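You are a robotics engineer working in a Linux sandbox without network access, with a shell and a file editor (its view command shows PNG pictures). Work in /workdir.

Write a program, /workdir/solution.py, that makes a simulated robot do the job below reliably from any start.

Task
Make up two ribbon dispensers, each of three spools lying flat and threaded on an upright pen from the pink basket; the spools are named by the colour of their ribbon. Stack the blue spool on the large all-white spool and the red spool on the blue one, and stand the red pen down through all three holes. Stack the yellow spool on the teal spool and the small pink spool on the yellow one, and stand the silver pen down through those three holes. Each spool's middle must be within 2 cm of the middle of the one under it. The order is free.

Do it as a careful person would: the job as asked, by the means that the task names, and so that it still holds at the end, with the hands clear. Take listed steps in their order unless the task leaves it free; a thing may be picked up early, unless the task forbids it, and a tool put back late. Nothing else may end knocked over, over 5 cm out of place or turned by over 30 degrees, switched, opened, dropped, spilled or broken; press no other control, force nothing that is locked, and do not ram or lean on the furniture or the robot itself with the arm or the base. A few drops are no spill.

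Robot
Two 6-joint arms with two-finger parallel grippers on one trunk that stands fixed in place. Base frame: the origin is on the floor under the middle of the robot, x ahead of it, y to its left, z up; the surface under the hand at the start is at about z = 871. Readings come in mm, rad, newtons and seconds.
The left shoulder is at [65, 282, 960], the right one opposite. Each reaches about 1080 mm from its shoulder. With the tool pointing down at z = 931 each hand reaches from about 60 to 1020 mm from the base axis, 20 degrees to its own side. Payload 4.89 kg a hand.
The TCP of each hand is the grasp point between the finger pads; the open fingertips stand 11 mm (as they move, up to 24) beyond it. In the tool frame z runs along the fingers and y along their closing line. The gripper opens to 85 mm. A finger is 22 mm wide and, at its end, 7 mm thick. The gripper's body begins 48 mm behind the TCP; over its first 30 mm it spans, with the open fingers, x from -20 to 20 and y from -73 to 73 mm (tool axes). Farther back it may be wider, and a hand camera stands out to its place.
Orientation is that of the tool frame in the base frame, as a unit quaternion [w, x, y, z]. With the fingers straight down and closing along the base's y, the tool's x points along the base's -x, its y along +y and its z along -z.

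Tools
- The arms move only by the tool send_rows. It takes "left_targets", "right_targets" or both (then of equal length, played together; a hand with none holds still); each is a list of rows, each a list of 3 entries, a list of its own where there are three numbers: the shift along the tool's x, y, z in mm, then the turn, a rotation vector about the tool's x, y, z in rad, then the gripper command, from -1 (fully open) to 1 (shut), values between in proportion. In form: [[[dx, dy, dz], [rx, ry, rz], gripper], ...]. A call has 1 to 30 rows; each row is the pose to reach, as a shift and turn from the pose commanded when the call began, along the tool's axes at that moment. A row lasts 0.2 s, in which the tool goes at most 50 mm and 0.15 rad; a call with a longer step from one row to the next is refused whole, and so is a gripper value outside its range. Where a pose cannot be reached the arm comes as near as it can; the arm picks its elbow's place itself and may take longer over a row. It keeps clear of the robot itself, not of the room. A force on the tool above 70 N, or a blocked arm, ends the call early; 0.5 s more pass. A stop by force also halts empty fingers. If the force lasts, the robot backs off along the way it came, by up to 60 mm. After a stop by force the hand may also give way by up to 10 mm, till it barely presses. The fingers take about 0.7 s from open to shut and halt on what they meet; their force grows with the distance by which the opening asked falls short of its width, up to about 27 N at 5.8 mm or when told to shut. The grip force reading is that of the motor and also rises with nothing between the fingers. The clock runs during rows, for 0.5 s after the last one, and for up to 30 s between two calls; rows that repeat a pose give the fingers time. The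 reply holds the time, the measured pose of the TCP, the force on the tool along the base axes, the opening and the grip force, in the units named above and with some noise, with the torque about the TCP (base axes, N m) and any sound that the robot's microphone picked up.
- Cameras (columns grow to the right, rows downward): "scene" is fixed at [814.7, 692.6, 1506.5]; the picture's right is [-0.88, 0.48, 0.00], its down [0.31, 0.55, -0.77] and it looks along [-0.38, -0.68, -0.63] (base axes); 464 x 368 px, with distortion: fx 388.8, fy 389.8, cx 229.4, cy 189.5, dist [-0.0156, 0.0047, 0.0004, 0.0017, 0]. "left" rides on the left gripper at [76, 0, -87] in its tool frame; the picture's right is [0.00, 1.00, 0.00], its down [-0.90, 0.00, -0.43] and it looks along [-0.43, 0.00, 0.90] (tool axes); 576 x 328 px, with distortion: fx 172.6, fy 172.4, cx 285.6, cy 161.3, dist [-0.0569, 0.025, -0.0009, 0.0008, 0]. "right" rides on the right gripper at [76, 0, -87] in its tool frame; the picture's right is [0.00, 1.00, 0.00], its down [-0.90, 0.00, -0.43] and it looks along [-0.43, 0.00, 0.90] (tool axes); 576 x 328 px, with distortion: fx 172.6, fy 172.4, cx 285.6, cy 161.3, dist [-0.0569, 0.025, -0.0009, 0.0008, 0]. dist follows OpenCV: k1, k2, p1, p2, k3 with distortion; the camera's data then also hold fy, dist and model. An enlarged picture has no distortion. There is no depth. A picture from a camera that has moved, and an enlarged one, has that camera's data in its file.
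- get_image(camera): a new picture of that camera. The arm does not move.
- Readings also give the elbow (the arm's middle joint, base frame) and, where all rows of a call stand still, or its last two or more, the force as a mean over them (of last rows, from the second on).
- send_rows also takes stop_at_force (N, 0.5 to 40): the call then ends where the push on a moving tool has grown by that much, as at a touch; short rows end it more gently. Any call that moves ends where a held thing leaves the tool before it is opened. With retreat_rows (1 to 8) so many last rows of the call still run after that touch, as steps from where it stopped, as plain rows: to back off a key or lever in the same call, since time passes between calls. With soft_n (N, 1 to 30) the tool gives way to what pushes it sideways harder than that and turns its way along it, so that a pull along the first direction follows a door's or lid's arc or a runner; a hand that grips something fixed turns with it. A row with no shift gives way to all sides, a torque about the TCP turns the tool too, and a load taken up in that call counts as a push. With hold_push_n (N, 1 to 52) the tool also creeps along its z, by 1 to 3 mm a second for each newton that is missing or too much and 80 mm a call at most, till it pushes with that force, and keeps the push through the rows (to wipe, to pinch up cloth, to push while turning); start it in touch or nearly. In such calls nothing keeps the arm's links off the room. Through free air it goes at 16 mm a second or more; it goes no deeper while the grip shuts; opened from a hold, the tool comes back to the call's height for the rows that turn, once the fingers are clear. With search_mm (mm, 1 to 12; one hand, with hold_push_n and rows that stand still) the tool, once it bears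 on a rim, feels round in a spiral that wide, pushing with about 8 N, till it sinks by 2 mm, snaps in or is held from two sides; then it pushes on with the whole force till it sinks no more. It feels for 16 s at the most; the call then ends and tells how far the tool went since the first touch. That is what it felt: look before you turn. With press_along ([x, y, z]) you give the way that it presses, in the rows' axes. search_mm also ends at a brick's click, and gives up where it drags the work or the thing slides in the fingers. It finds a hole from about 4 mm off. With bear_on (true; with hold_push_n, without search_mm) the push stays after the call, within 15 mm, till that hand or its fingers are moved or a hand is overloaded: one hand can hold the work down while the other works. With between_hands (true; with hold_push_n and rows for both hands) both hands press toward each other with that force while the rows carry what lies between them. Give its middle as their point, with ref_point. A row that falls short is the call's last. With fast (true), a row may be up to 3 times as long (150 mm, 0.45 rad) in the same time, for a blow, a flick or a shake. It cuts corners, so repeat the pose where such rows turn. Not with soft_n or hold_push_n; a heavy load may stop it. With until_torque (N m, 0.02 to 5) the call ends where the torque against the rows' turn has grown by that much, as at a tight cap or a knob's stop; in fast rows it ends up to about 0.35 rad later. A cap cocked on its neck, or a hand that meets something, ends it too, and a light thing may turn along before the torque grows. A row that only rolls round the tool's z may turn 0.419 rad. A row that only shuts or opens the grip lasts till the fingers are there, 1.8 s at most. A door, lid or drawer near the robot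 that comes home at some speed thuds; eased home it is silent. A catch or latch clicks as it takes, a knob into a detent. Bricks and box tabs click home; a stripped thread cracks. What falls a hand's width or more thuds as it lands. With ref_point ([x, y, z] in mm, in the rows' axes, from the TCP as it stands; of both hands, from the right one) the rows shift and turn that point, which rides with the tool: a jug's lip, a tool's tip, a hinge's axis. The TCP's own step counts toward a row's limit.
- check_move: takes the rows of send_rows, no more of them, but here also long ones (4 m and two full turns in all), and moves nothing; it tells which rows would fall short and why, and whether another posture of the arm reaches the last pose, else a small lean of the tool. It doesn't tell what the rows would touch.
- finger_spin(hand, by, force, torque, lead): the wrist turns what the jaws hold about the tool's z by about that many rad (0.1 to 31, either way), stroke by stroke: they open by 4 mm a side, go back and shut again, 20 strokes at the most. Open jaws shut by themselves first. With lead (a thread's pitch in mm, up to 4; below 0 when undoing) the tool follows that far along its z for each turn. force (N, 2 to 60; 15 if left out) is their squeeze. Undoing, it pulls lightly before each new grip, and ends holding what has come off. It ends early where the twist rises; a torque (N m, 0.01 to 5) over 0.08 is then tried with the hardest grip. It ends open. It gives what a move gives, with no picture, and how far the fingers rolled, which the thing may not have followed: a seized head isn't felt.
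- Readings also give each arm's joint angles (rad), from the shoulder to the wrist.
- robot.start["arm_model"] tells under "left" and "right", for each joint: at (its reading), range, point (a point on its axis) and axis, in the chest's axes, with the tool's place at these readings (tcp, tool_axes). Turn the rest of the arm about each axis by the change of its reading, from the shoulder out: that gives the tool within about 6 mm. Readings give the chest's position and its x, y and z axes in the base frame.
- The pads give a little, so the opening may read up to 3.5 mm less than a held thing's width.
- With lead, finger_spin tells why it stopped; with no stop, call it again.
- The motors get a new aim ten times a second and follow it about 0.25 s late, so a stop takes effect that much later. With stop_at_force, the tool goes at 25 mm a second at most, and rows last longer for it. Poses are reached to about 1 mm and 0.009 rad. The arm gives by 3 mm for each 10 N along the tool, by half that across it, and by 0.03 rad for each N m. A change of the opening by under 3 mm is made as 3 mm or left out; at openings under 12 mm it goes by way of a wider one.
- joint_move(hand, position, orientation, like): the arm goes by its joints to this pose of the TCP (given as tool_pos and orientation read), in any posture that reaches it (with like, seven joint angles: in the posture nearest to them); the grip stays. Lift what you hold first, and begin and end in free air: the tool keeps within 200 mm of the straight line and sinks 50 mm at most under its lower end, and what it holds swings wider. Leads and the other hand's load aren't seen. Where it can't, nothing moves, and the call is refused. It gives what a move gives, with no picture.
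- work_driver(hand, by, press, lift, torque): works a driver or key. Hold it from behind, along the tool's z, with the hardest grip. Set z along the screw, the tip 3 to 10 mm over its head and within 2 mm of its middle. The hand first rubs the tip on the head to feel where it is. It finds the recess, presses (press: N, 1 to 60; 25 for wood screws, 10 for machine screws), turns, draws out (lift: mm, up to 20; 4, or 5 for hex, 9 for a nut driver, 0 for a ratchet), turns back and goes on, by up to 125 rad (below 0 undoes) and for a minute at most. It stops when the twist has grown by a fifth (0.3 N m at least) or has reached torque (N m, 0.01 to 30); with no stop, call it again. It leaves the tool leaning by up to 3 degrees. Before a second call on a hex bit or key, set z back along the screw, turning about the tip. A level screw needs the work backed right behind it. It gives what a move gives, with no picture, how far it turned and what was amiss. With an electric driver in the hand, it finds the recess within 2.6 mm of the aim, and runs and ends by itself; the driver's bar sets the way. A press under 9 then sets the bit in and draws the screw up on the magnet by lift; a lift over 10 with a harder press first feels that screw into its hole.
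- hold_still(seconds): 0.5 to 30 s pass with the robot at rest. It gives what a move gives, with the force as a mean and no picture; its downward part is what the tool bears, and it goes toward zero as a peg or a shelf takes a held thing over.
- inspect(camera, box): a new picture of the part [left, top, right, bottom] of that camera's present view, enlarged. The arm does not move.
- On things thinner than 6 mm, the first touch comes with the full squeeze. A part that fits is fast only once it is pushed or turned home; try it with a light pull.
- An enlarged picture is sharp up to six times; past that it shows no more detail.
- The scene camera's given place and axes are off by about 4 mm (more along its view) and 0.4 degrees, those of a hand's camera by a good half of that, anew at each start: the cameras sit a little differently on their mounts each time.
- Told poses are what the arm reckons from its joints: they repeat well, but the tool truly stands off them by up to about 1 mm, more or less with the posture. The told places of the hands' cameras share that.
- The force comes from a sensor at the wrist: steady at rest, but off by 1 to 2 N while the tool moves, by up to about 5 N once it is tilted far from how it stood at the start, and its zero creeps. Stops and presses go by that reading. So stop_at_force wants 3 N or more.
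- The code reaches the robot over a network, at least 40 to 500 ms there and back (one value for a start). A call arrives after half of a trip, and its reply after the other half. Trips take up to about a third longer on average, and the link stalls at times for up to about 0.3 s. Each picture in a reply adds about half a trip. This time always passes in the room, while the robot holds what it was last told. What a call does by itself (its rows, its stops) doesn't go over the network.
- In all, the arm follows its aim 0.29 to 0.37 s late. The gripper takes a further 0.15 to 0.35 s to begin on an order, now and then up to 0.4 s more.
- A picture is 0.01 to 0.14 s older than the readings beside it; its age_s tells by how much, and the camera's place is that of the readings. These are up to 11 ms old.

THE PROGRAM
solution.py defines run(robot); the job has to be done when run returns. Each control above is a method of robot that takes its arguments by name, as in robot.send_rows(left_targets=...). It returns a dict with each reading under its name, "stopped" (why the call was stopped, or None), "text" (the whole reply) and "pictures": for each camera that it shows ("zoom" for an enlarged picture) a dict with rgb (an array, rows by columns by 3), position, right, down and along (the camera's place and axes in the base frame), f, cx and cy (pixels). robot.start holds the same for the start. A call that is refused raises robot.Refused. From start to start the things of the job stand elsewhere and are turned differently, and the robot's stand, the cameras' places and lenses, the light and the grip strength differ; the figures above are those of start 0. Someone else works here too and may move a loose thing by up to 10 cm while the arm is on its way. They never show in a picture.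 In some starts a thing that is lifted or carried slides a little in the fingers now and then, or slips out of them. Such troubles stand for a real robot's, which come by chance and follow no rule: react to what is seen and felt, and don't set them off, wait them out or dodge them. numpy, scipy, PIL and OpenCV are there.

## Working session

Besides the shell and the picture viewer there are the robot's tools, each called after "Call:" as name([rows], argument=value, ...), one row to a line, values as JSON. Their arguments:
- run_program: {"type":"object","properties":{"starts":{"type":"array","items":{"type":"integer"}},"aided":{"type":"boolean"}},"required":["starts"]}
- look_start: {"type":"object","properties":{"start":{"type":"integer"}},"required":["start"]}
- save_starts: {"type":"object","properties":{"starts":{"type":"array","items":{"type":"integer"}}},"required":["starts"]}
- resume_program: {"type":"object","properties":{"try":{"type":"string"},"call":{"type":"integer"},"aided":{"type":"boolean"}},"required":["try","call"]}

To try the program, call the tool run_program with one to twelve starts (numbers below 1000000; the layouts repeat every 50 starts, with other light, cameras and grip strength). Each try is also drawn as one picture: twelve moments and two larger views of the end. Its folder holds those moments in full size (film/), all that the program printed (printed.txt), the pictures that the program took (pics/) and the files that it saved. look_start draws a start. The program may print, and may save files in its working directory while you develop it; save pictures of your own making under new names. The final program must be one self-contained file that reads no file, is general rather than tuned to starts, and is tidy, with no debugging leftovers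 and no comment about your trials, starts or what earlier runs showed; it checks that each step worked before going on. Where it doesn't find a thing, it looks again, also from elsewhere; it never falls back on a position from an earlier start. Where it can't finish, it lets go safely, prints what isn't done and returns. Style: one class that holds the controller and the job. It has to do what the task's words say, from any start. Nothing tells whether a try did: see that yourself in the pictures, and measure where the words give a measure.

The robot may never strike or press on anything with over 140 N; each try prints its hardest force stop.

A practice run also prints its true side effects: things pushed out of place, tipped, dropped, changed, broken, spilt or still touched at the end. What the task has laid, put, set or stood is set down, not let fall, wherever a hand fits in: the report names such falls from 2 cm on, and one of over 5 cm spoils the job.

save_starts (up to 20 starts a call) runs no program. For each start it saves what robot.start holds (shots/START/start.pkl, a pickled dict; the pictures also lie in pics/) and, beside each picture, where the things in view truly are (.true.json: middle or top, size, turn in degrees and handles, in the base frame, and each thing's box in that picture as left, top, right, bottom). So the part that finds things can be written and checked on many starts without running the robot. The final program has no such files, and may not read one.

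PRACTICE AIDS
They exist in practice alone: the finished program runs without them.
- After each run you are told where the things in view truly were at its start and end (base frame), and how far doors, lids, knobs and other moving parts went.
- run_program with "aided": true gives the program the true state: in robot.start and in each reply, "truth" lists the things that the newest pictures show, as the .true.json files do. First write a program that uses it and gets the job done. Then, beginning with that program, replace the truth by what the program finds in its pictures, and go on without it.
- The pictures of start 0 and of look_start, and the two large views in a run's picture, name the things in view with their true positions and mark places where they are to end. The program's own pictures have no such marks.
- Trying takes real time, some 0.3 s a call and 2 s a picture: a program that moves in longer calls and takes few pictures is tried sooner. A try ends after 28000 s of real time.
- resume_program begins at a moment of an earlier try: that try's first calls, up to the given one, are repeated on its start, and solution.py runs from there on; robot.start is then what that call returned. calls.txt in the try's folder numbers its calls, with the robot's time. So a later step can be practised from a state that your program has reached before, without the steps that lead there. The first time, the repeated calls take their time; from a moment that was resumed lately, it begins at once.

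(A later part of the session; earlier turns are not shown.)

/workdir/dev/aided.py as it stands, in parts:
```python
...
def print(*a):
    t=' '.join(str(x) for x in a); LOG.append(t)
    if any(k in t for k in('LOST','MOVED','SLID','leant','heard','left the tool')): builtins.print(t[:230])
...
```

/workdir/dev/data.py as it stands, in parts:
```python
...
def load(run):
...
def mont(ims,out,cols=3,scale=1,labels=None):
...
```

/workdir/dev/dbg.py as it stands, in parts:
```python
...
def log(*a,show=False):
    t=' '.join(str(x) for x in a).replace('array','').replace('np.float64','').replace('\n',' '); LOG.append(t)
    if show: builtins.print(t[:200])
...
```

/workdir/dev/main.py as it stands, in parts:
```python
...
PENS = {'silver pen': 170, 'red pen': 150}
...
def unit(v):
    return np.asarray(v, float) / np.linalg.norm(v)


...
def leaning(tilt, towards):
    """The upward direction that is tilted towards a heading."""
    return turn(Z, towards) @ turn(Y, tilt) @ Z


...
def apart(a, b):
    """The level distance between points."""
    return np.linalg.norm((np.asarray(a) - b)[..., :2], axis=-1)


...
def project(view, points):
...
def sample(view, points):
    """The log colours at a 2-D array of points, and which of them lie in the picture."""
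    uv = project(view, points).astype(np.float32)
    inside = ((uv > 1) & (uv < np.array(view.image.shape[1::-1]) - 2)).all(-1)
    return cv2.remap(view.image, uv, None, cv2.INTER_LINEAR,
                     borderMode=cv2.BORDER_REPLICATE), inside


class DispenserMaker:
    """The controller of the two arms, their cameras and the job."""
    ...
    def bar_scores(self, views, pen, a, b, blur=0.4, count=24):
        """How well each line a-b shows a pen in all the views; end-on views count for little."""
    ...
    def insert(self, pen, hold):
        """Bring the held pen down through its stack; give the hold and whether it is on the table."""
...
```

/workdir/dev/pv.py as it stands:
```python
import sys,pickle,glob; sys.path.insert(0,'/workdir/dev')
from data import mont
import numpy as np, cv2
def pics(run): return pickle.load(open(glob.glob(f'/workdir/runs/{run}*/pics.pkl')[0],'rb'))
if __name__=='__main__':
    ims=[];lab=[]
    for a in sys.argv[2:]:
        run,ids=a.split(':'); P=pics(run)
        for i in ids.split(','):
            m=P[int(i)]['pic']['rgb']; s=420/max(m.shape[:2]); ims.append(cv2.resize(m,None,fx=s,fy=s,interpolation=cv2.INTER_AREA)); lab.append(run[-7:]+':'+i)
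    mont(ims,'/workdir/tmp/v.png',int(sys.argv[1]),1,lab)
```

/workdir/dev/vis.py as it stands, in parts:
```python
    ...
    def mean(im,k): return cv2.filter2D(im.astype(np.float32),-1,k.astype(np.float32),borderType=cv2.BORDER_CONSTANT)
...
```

```bash
cd /workdir; cat > tmp/s1.py <<'E'
import sys,re,glob
for f in sorted(glob.glob('/workdir/runs/%s*/log.txt'%sys.argv[1])):
    print('==',f.split('/')[-2]); on=0; n=0; last=''
    for l in open(f):
        l=l.rstrip()
        if 'HARNESS' in l: print(l[:45],l[-22:]); n=0; on=1; continue
        if not on: continue
        o=None
        if 'TRUE' in l and ' pen [' in l and 'basket' not in l: o='T '+l.split('TRUE')[1].split('[')[0]+l.split('->')[1]
        elif '= find_lying' in l: o='F '+re.sub(r'[()\[\] ]+',' ',l.split('->')[1])
        elif '> lay_pen' in l or '> thread' in l or '> withdraw' in l: o=l[:30]
        elif 'thud' in l: o='thud '+l[:45]
        if o and o!=last:
            n+=1; last=o
            if n<int(sys.argv[2]): print('  ',o[:130])
E
python tmp/s1.py 012 7
```

```text
== 012_start25
#156 307.7 l [692.2, -103.6, 1121.5] F [-0.2, NESS let go of red pen
   T  red pen  [640.0, -142.0, 875.0] tilt 90 yaw -149.0
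   F  680.04, -204.67, 874.89 , -0.52, 0.85, -0. 'ERR', 0.67, 1.17, -0.24 , 'tilt 90.1', 90, 'az 122' 
   F  679.95, -204.91, 874.84 , -0.52, 0.85, -0. 'ERR', 0.63, 0.96, -0.18 , 'tilt 90.0', 90, 'az 122' 
   F  680.78, -204.75, 875.25 , -0.53, 0.85, -0. 'ERR', 0.39, 0.07, 0.18 , 'tilt 90.1', 90, 'az 122' 
   T  red pen  [645.0, -139.0, 875.0] tilt 90 yaw -150.0
   F  683.3 , -203.76, 874.18 , -0.51, 0.86, 0. 'ERR', 0.4 , -0.04, -0.67 , 'tilt 89.9', 90, 'az 120' 
== 012_start26
#122 242.8 l [803.9, -12.1, 1142.0] F [-1.5,  S let go of silver pen
   T  silver pen  [847.0, -26.0, 875.0] tilt 90 yaw -40.0
   F  676.9 , -65.95, 888.43 , -0.1 , -0.99, 0.01 'ERR', -178.59, -124.52, 14.07 , 'tilt 89.6', 90, 'az -96' 
   F  728.81, -293.56, 928.08 , -0.92, -0.21, -0.33 'ERR', -196.45, -285.62, 25.28 , 'tilt 109.1', 90, 'az -167' 
   > withdraw
   T  red pen  [746.0, -223.0, 941.0] tilt 31 yaw -99.0
#201 424.8 l [743.4, -214.7, 1113.8] F [-1.3, NESS let go of red pen
   > thread red pen
   T  red pen  [711.0, -158.0, 875.0] tilt 90 yaw -40.0
   F  659.37, -218.72, 877.19 , 0.65, 0.76, -0.02 'ERR', -2.93, -3.7 , 0.6 , 'tilt 91.2', 90, 'az 49' 
   F  659.91, -218.43, 876.34 , 0.65, 0.76, -0.02 'ERR', -2.54, -3.28, 0.19 , 'tilt 90.9', 90, 'az 50' 
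   F  659.73, -218.23, 876.63 , 0.65, 0.76, -0.02 'ERR', -2.61, -3.18, 0.3 , 'tilt 91.0', 90, 'az 50' 
   F  762.02, -99.19, 872.68 , -0.65, -0.76, 0.03 'ERR', 2.15, 1.95, -0.34 , 'tilt 88.5', 90, 'az -131' 
== 012_start27
#113 218.6 l [850.3, 41.3, 1140.7] F [-0.7, 0 S let go of silver pen
   T  silver pen  [882.0, 59.0, 877.0] tilt 89 yaw 165.0
   F  675.33, -68.72, 892.29 , 0.61, 0.79, 0. 'ERR', -154.82, -60.36, 15.42 , 'tilt 89.9', 89, 'az 52' 
   F  676.43, -68.6 , 888.42 , -0.11, -0.99, 0.03 'ERR', -214.75, -212.07, 13.63 , 'tilt 88.5', 89, 'az -96' 
   F  725.01, -294.22, 930.32 , -0.91, -0.23, -0.33 'ERR', -234.69, -372.89, 25.04 , 'tilt 109.4', 89, 'az -166' 
   > withdraw
   T  red pen  [746.0, -223.0, 941.0] tilt 31 yaw -99.0
#213 449.4 l [732.2, 117.5, 1117.9] F [-0.4,  NESS let go of red pen
   T  red pen  [789.0, 85.0, 884.0] tilt 83 yaw 153.0
   F  735.29, 34.87, 880.13 , 0.73, 0.68, 0.08 'ERR', 0.75, 1.06, 2.31 , 'tilt 85.3', 83, 'az 43' 
   >> lay_pen left red pen
   thud #236 505.7 l [729.6, 124.2, 1112.7] F [0.1, 0
   > withdraw
== 012_start28
#119 229.0 l [640.6, -303.0, 1085.1] F [0.9,  S let go of silver pen
   > thread silver pen
   T  silver pen  [640.0, -357.0, 952.0] tilt 28 yaw -154.0
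   > thread silver pen
   T  silver pen  [760.0, 81.0, 1072.0] tilt 0 yaw -143.0
   T  silver pen  [760.0, 82.0, 956.0] tilt 0 yaw -142.0
   T  red pen  [646.0, -326.0, 941.0] tilt 31 yaw -100.0
#180 371.1 l [643.3, 156.9, 1116.7] F [0.8, 0 NESS let go of red pen
   T  red pen  [699.0, 123.0, 875.0] tilt 90 yaw -47.0
   F  645.21, 72.73, 875.19 , 0.73, 0.68, -0.02 'ERR', 0.91, 1.04, -0.95 , 'tilt 90.9', 90, 'az 43' 
   >> lay_pen left red pen
   T  red pen  [512.0, 169.0, 875.0] tilt 90 yaw -7.0
   F  502.34, 95.67, 875.34 , 0.12, 0.99, 0. 'ERR', -0.71, 1.13, 0.43 , 'tilt 89.9', 90, 'az 83' 
   > thread red pen
== 012_start29
#123 280.1 l [783.2, 46.7, 1139.4] F [0.5, -0 S let go of silver pen
   T  silver pen  [796.0, 55.0, 908.0] tilt 67 yaw -28.0
   F  737.04, 28.63, 896.11 , -0.61, -0.79, -0.01 'ERR', -110.84, -93.69, -12.48 , 'tilt 90.4', 67, 'az -128' 
   F  776.57, -23.46, 874.53 , 0.21, 0.9 , 0.38 'ERR', -1.47, -1.77, -1.52 , 'tilt 67.9', 67, 'az 77' 
   >> lay_pen right silver pen
   thud #168 409.2 r [734.3, 93.7, 1164.0] F [0.4, -1
   T  silver pen  [692.0, 58.0, 878.0] tilt 92 yaw -70.0
#285 732.2 l [703.0, 107.5, 1117.6] F [0.6, - NESS let go of red pen
   T  red pen  [698.0, 81.0, 883.0] tilt 96 yaw -158.0
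   F  726.03, 11.87, 890.41 , -0.38, 0.92, -0.1 'ERR', -0.61, -0.21, 0.02 , 'tilt 95.7', 96, 'az 113' 
   T  silver pen  [684.0, 52.0, 878.0] tilt 90 yaw -69.0
   T  red pen  [687.0, 73.0, 883.0] tilt 97 yaw -152.0
   F  708.44, 1.7 , 892.45 , -0.29, 0.95, -0.11 'ERR', -0.33, -0.04, 0.87 , 'tilt 96.6', 97, 'az 107' 
   >> lay_pen left red pen
== 012_start52
#113 212.3 l [733.8, -2.8, 1140.7] F [-0.6, - S let go of silver pen
   T  silver pen  [799.0, -9.0, 877.0] tilt 91 yaw 140.0
   F  744.51, -75.05, 878.1 , 0.64, 0.77, -0.02 'ERR', -0.2 , -0.68, -0.85 , 'tilt 91.3', 91, 'az 50' 
   >> lay_pen right silver pen
   T  silver pen  [536.0, 181.0, 875.0] tilt 90 yaw 14.0
   F  518.89, 269.12, 872.56 , 0.24, -0.97, -0. 'ERR', 3.44, 5.64, -2.54 , 'tilt 90.1', 90, 'az -76' 
   >> lay_pen left silver pen
#350 717.5 l [651.4, -325.2, 1125.3] F [-0.7, NESS let go of red pen
   > thread red pen
   T  red pen  [679.0, -358.0, 940.0] tilt 33 yaw -128.0
   F  633.12, -390.5 , 934.98 , -0.93, -0.18, -0.32 'ERR', -21.05, -672.96, 33.19 , 'tilt 108.4', 90, 'az -169' 
   F  574.3 , -171.83, 890.44 , -0.09, -1. , -0.02 'ERR', -8.18, -523.49, 14.01 , 'tilt 91.0', 90, 'az -95' 
   F  496.09, -417.03, 888.97 , 0.93, 0.18, 0.31 'ERR', 0.37, -668.74, 40.52 , 'tilt 71.8', 90, 'az 11' 
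   F  499.68, -417.97, 887.99 , 0.93, 0.18, 0.32 'ERR', 3.7 , -669.37, 40.13 , 'tilt 71.4', 90, 'az 11' 
== 012_start53
#113 237.2 l [815.3, -41.2, 1142.4] F [-1.2,  S let go of silver pen
   T  silver pen  [875.0, -15.0, 877.0] tilt 89 yaw 177.0
   F  865.9 , -105.66, 870.14 , 0.05, 1. , 0.07 'ERR', -4.76, -5.96, -1.32 , 'tilt 86.3', 89, 'az 87' 
   > withdraw
   T  red pen  [746.0, -273.0, 941.0] tilt 31 yaw -95.0
   > thread red pen
#159 347.0 l [732.3, -26.2, 1117.4] F [-0.7,  NESS let go of red pen
   T  red pen  [655.0, 13.0, 883.0] tilt 96 yaw -177.0
   F  670.86, -60.51, 889.19 , -0.22, 0.97, -0.09 'ERR', -0.38, -0.6 , -0.63 , 'tilt 95.2', 96, 'az 103' 
   > thread red pen
   T  red pen  [729.0, 191.0, 1053.0] tilt 1 yaw 129.0
   T  red pen  [729.0, 188.0, 946.0] tilt 2 yaw 129.0
   F  867. , -106.74, 867.36 , 0.01, 0.99, 0.15 'ERR', -6.76, -7.68, 2.9 , 'tilt 81.5', 89, 'az 89' 
== 012_start54
#113 231.7 l [771.7, 175.4, 1140.6] F [0.7, - S let go of silver pen
   T  silver pen  [846.0, 203.0, 875.0] tilt 90 yaw -40.0
   F  655.85, -331.92, 947.18 , -1. , 0.07, 0.01 'ERR', -274.93, -528.86, 72.92 , 'tilt 89.5', 90, 'az 176' 
   > withdraw
   T  red pen  [647.0, -223.0, 942.0] tilt 31 yaw -113.0
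   > thread red pen
#178 383.3 l [627.9, 193.1, 1116.7] F [0.7, - NESS let go of red pen
   T  red pen  [592.0, 178.0, 875.0] tilt 90 yaw -140.0
   F  639.83, 121.78, 876.28 , -0.65, 0.76, -0.01 'ERR', -0.55, 1.08, 0.22 , 'tilt 90.8', 90, 'az 130' 
   F  639.72, 121.44, 875.64 , -0.64, 0.76, -0.01 'ERR', -0.58, 0.81, -0.06 , 'tilt 90.5', 90, 'az 130' 
   > withdraw
   F  694.95, -190.89, 873.91 , -1. , -0.01, 0. 'ERR', -236.05, -394.44, -1.03 , 'tilt 90.0', 90, 'az -180' 
   > withdraw
== 012_start55
#113 222.7 l [865.2, 161.6, 1140.2] F [-1.5,  S let go of silver pen
   T  silver pen  [828.0, 131.0, 875.0] tilt 90 yaw -154.0
   F  676.17, -115.76, 887.37 , -0.12, -0.99, 0.04 'ERR', -162.08, -331.07, 15.81 , 'tilt 87.7', 90, 'az -97' 
   F  675.86, -117.62, 887.28 , -0.12, -0.99, 0.05 'ERR', -162.44, -332.9 , 16.14 , 'tilt 87.4', 90, 'az -97' 
   F  676.32, -115.98, 888.49 , -0.12, -0.99, 0.03 'ERR', -161.99, -331.3 , 16.19 , 'tilt 88.2', 90, 'az -97' 
   F  676.17, -116.15, 888.71 , -0.12, -0.99, 0.02 'ERR', -161.74, -331.55, 15.41 , 'tilt 88.9', 90, 'az -97' 
   F  792.95, 37.69, 896.39 , -0.61, -0.79, -0.03 'ERR', -87.06, -160.49, 19.06 , 'tilt 91.6', 90, 'az -128' 
#439 915.4 l [744.8, -267.6, 1116.7] F [-0.7, NESS let go of red pen
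   > thread red pen
   T  red pen  [740.0, -185.0, 888.0] tilt 80 yaw -88.0
   F  810.36, -205.72, 874.79 , -0.94, 0.29, 0.17 'ERR', -0.28, 0.96, -0.39 , 'tilt 80.2', 80, 'az 163' 
   >> lay_pen right red pen
   T  red pen  [635.0, 160.0, 875.0] tilt 90 yaw 20.0
   F  610.21, 230.96, 874.29 , 0.33, -0.94, 0. 'ERR', 0.27, 0.27, -0.43 , 'tilt 89.8', 90, 'az -70' 
== 012_start56
#121 219.5 l [827.2, 75.7, 1139.9] F [-1.6, 0 S let go of silver pen
   T  silver pen  [878.0, 105.0, 877.0] tilt 92 yaw -31.0
   F  923.39, 187.01, 875.3 , -0.51, -0.86, 0.07 'ERR', 1.8 , 9.26, 3.96 , 'tilt 86.2', 92, 'az -121' 
   > withdraw
   T  red pen  [746.0, -223.0, 941.0] tilt 31 yaw -59.0
   > thread red pen
#167 319.6 l [739.1, 19.1, 1120.8] F [-0.7, 0 NESS let go of red pen
   T  red pen  [696.0, 21.0, 891.0] tilt 102 yaw -135.0
   F  719.33, -46.6 , 905.07 , -0.32, 0.93, -0.19 'ERR', -0.35, 2.04, -0.55 , 'tilt 101.2', 102, 'az 109' 
   F  718.43, -48.07, 904.02 , -0.31, 0.94, -0.17 'ERR', 0.34, 1.1 , 0.03 , 'tilt 100.0', 102, 'az 108' 
   >> lay_pen left red pen
   T  red pen  [621.0, 273.0, 875.0] tilt 90 yaw -176.0
   F  626.47, 198.69, 874.32 , -0.07, 1. , 0. 'ERR', 0.05, 0.49, -0.5 , 'tilt 89.9', 90, 'az 94' 
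== 012_start57
#111 234.6 l [693.2, -203.6, 1086.1] F [-0.4, S let go of silver pen
   > thread silver pen
   T  silver pen  [691.0, -256.0, 952.0] tilt 28 yaw -109.0
   > thread silver pen
   T  silver pen  [846.0, 186.0, 1072.0] tilt 0 yaw -80.0
   T  silver pen  [847.0, 186.0, 956.0] tilt 0 yaw -80.0
   T  red pen  [696.0, -224.0, 942.0] tilt 31 yaw -113.0
#173 388.6 l [675.0, 241.2, 1114.6] F [0.0, - NESS let go of red pen
   T  red pen  [766.0, 198.0, 875.0] tilt 90 yaw 112.0
   F  696.49, 170.06, 875.1 , 0.93, 0.38, 0.01 'ERR', -0.09, 0.43, 0.67 , 'tilt 89.6', 90, 'az 22' 
   >> lay_pen left red pen
   T  red pen  [630.0, 344.0, 875.0] tilt 90 yaw 123.0
   F  566.68, 303.21, 873.99 , 0.84, 0.54, 0. 'ERR', -0.38, 0. , -0.94 , 'tilt 89.9', 90, 'az 33' 
   > thread red pen
== 012_start58
#113 206.9 l [766.0, -71.9, 1141.1] F [-0.9,  S let go of silver pen
   T  silver pen  [823.0, -75.0, 876.0] tilt 89 yaw -22.0
   F  859.15, 4.5 , 883.67 , -0.34, -0.93, -0.1 'ERR', 6.91, 0.14, -0.78 , 'tilt 95.7', 89, 'az -110' 
   >> lay_pen right silver pen
   thud #137 265.6 r [749.6, -18.0, 1117.0] F [1.0, -
   T  silver pen  [678.0, 61.0, 875.0] tilt 90 yaw 137.0
   F  635.38, -156.45, 891.36 , 0.61, 0.79, 0.02 'ERR', 9.17, -150.06, 17.66 , 'tilt 89.1', 90, 'az 52' 
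#342 714.0 l [681.5, -4.7, 1117.2] F [0.0, 0. NESS let go of red pen
   T  red pen  [586.0, 20.0, 875.0] tilt 90 yaw 31.0
   F  541.71, 89.43, 876.24 , 0.53, -0.85, -0.01 'ERR', -4.34, 5.96, 0.35 , 'tilt 90.7', 90, 'az -58' 
   >> lay_pen left red pen
   T  red pen  [628.0, 266.0, 875.0] tilt 90 yaw 100.0
   F  547.85, 250.49, 877.83 , 0.98, 0.19, -0.03 'ERR', -6.51, -1.45, 0.84 , 'tilt 91.5', 90, 'az 11' 
   > thread red pen
```

```bash
cd /workdir && cat > dev/off.py <<'E'
import sys,time; sys.path.insert(0,'/workdir/dev')
from pv import *
from main import *
import main
np.set_printoptions(precision=2,suppress=True,linewidth=200)
def mkview(d):
    picture=d['pic']; m=d.get('mount',np.zeros(6))
    axes = np.array([picture['right'], picture['down'], picture['along']], float)
    return SimpleNamespace(hand=d['cam'], rgb=picture['rgb'], image=np.log(picture['rgb'].astype(np.float32) + 8), pen_maps={},origin=picture['position'] + m[:3] @ axes,
            axes=Rotation.from_rotvec(m[3:]).as_matrix() @ axes,focal=np.array([picture['f'], picture.get('fy') or picture['f']]),
            middle=np.array([picture['cx'], picture['cy']]) - 0.5, distortion=picture.get('dist'))
J=DispenserMaker.__new__(DispenserMaker)
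E
cat > tmp/d1.py <<'E'
from off import *
D=[]
for f in sorted(glob.glob('/workdir/runs/012*')):
    P=pickle.load(open(f+'/pics.pkl','rb')); T={}; seen=set(); i=0
    while i<len(P):
        d=P[i]; T.update(d['T'])
        if 'find_lying' in d['ctx'].split('/')[-1]:
            G=P[i:i+3]; i+=3
            for g in G: T.update(g['T'])
            pen=' '.join(d['ctx'].split()[-2:]); v=mkview(G[0])
            ray=v.axes[2]+v.axes[0]*(287.5-v.middle[0])/v.focal[0]+v.axes[1]*(162.5-v.middle[1])/v.focal[1]
            at=v.origin+ray*(875-v.origin[2])/ray[2]
            wide=v.focal[0]<330
            key=(pen,tuple(np.round(at/25)),tuple(np.round(np.array(T[pen]['centre'])/5)),wide)
            if key in seen: continue
            seen.add(key); D.append(dict(run=f[-7:],pen=pen,G=G,T=dict(T),at=at,wide=wide,i=i-3))
        else: i+=1
pickle.dump(D,open('/workdir/tmp/lying.pkl','wb')); print(len(D))
ims=[];lab=[];seen=set()
for k,d in enumerate(D):
    c=np.array(d['T'][d['pen']]['centre']); key=(d['run'],tuple(c))
    if d['pen']=='silver pen' and apart(c,d['at'])<200 and key not in seen and d['wide']:
        seen.add(key); v=mkview(d['G'][0]); u=project(v,c).astype(int); m=cv2.copyMakeBorder(v.rgb,100,100,100,100,0)[u[1]+20:u[1]+180,u[0]+20:u[0]+180]
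        ims.append(cv2.resize(m,None,fx=2,fy=2,interpolation=cv2.INTER_CUBIC)); lab.append(f"{k} {d['run']}")
mont(ims,'/workdir/tmp/v.png',5,1,lab)
E
PYTHONPATH=dev python tmp/d1.py
```

```text
Traceback (most recent call last):
  File "/workdir/tmp/d1.py", line 1, in <module>
    from off import *
  File "/workdir/dev/off.py", line 2, in <module>
    from pv import *
  File "/workdir/dev/pv.py", line 2, in <module>
    from data import mont
  File "/workdir/dev/data.py", line 1, in <module>
    import pickle,glob,numpy as np,cv2
ModuleNotFoundError: No module named 'cv2'
```

View /workdir/tmp/v.png

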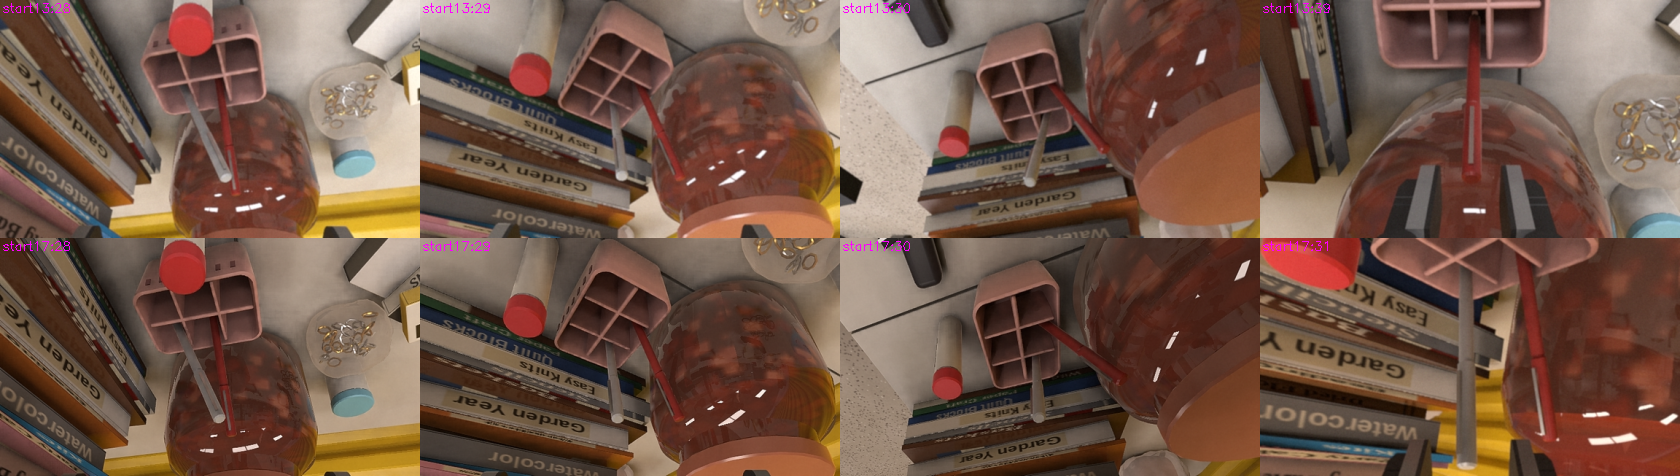

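```bash
cd /workdir && cat > dev/py <<'E'
#!/bin/sh
PYTHONPATH=/workdir/dev:/workdir/tmp:$PYTHONPATH exec python "$@"
E
chmod +x dev/py; dev/py tmp/d1.py
```

```text
182
```

View /workdir/tmp/v.png

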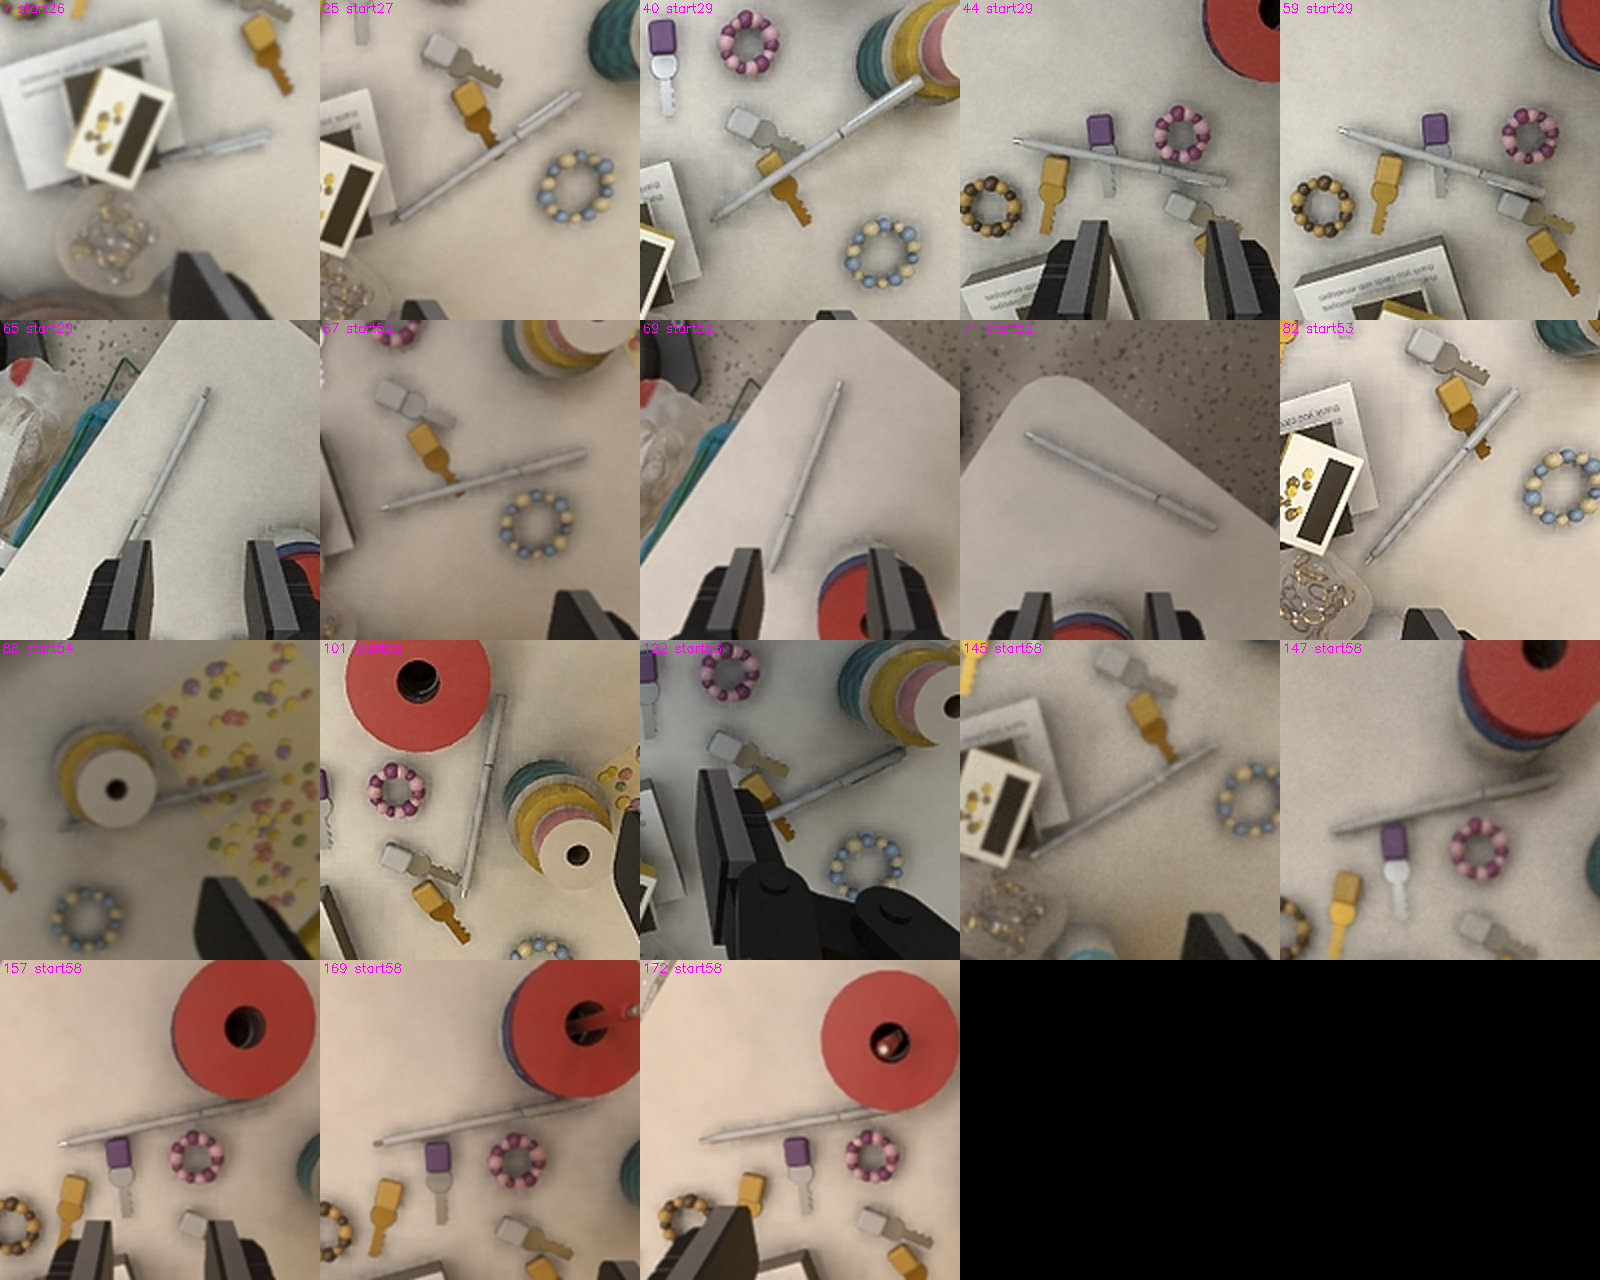

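```bash
cd /workdir && cat > tmp/d2.py <<'E'
from off import *
D=pickle.load(open('/workdir/tmp/lying.pkl','rb'))
out=[]
for k,d in enumerate(D):
    pen=d['pen']; t=d['T'][pen]; c=np.array(t['centre']); V=[mkview(g) for g in d['G']]; L=PENS[pen]
    d['true']=None
    if t['tilt']>50:
        ups=[leaning(t['tilt'],t['yaw']+s) for s in(90,-90)]
        d['true']=(c,ups)
        if apart(c,d['at'])<(200 if d['wide'] else 50):
            up=max(ups,key=lambda u:J.bar_scores(V,pen,(c-70*u)[None],(c+70*u)[None],1.0)[0])
            sc=[J.bar_scores([v],pen,(c-70*up)[None],(c+70*up)[None],.5)[0] for v in V]
            if pen=='silver pen':
                side=unit(np.cross(up,Z)); row=[]
                for v in V:
                    side=unit(np.cross(up,c-v.origin))
                    g=c+np.linspace(-70,70,70)[:,None,None]*up+np.linspace(-12,12,49)[:,None]*side
                    px,ins=sample(v,g); pr=np.median(px.mean(-1)-px.mean((1,2))[:,None],0); col=px[...,0]-px[...,2]; pc=np.median(col-col.mean(1,keepdims=True),0)
                    im=np.full((110,196,3),255,np.uint8)
                    for x in(-3.8,3.8): cv2.line(im,(int(96+8*x),0),(int(96+8*x),110),(200,200,200))
                    for q,cl in((pr,(0,0,0)),(-pc,(0,0,255))): cv2.polylines(im,[np.c_[np.arange(49)*4,55-q*200].astype(np.int32)],False,cl)
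                    row.append(im)
                out.append((np.hstack(row),f"{k} {d['run']} {'W' if d['wide'] else 'N'} {np.round(sc,2)}"))
pickle.dump(D,open('/workdir/tmp/lying.pkl','wb'))
mont([o[0] for o in out],'/workdir/tmp/v.png',3,1,[o[1] for o in out]); print(len(out))
E
dev/py tmp/d2.py
```

```text
48
```

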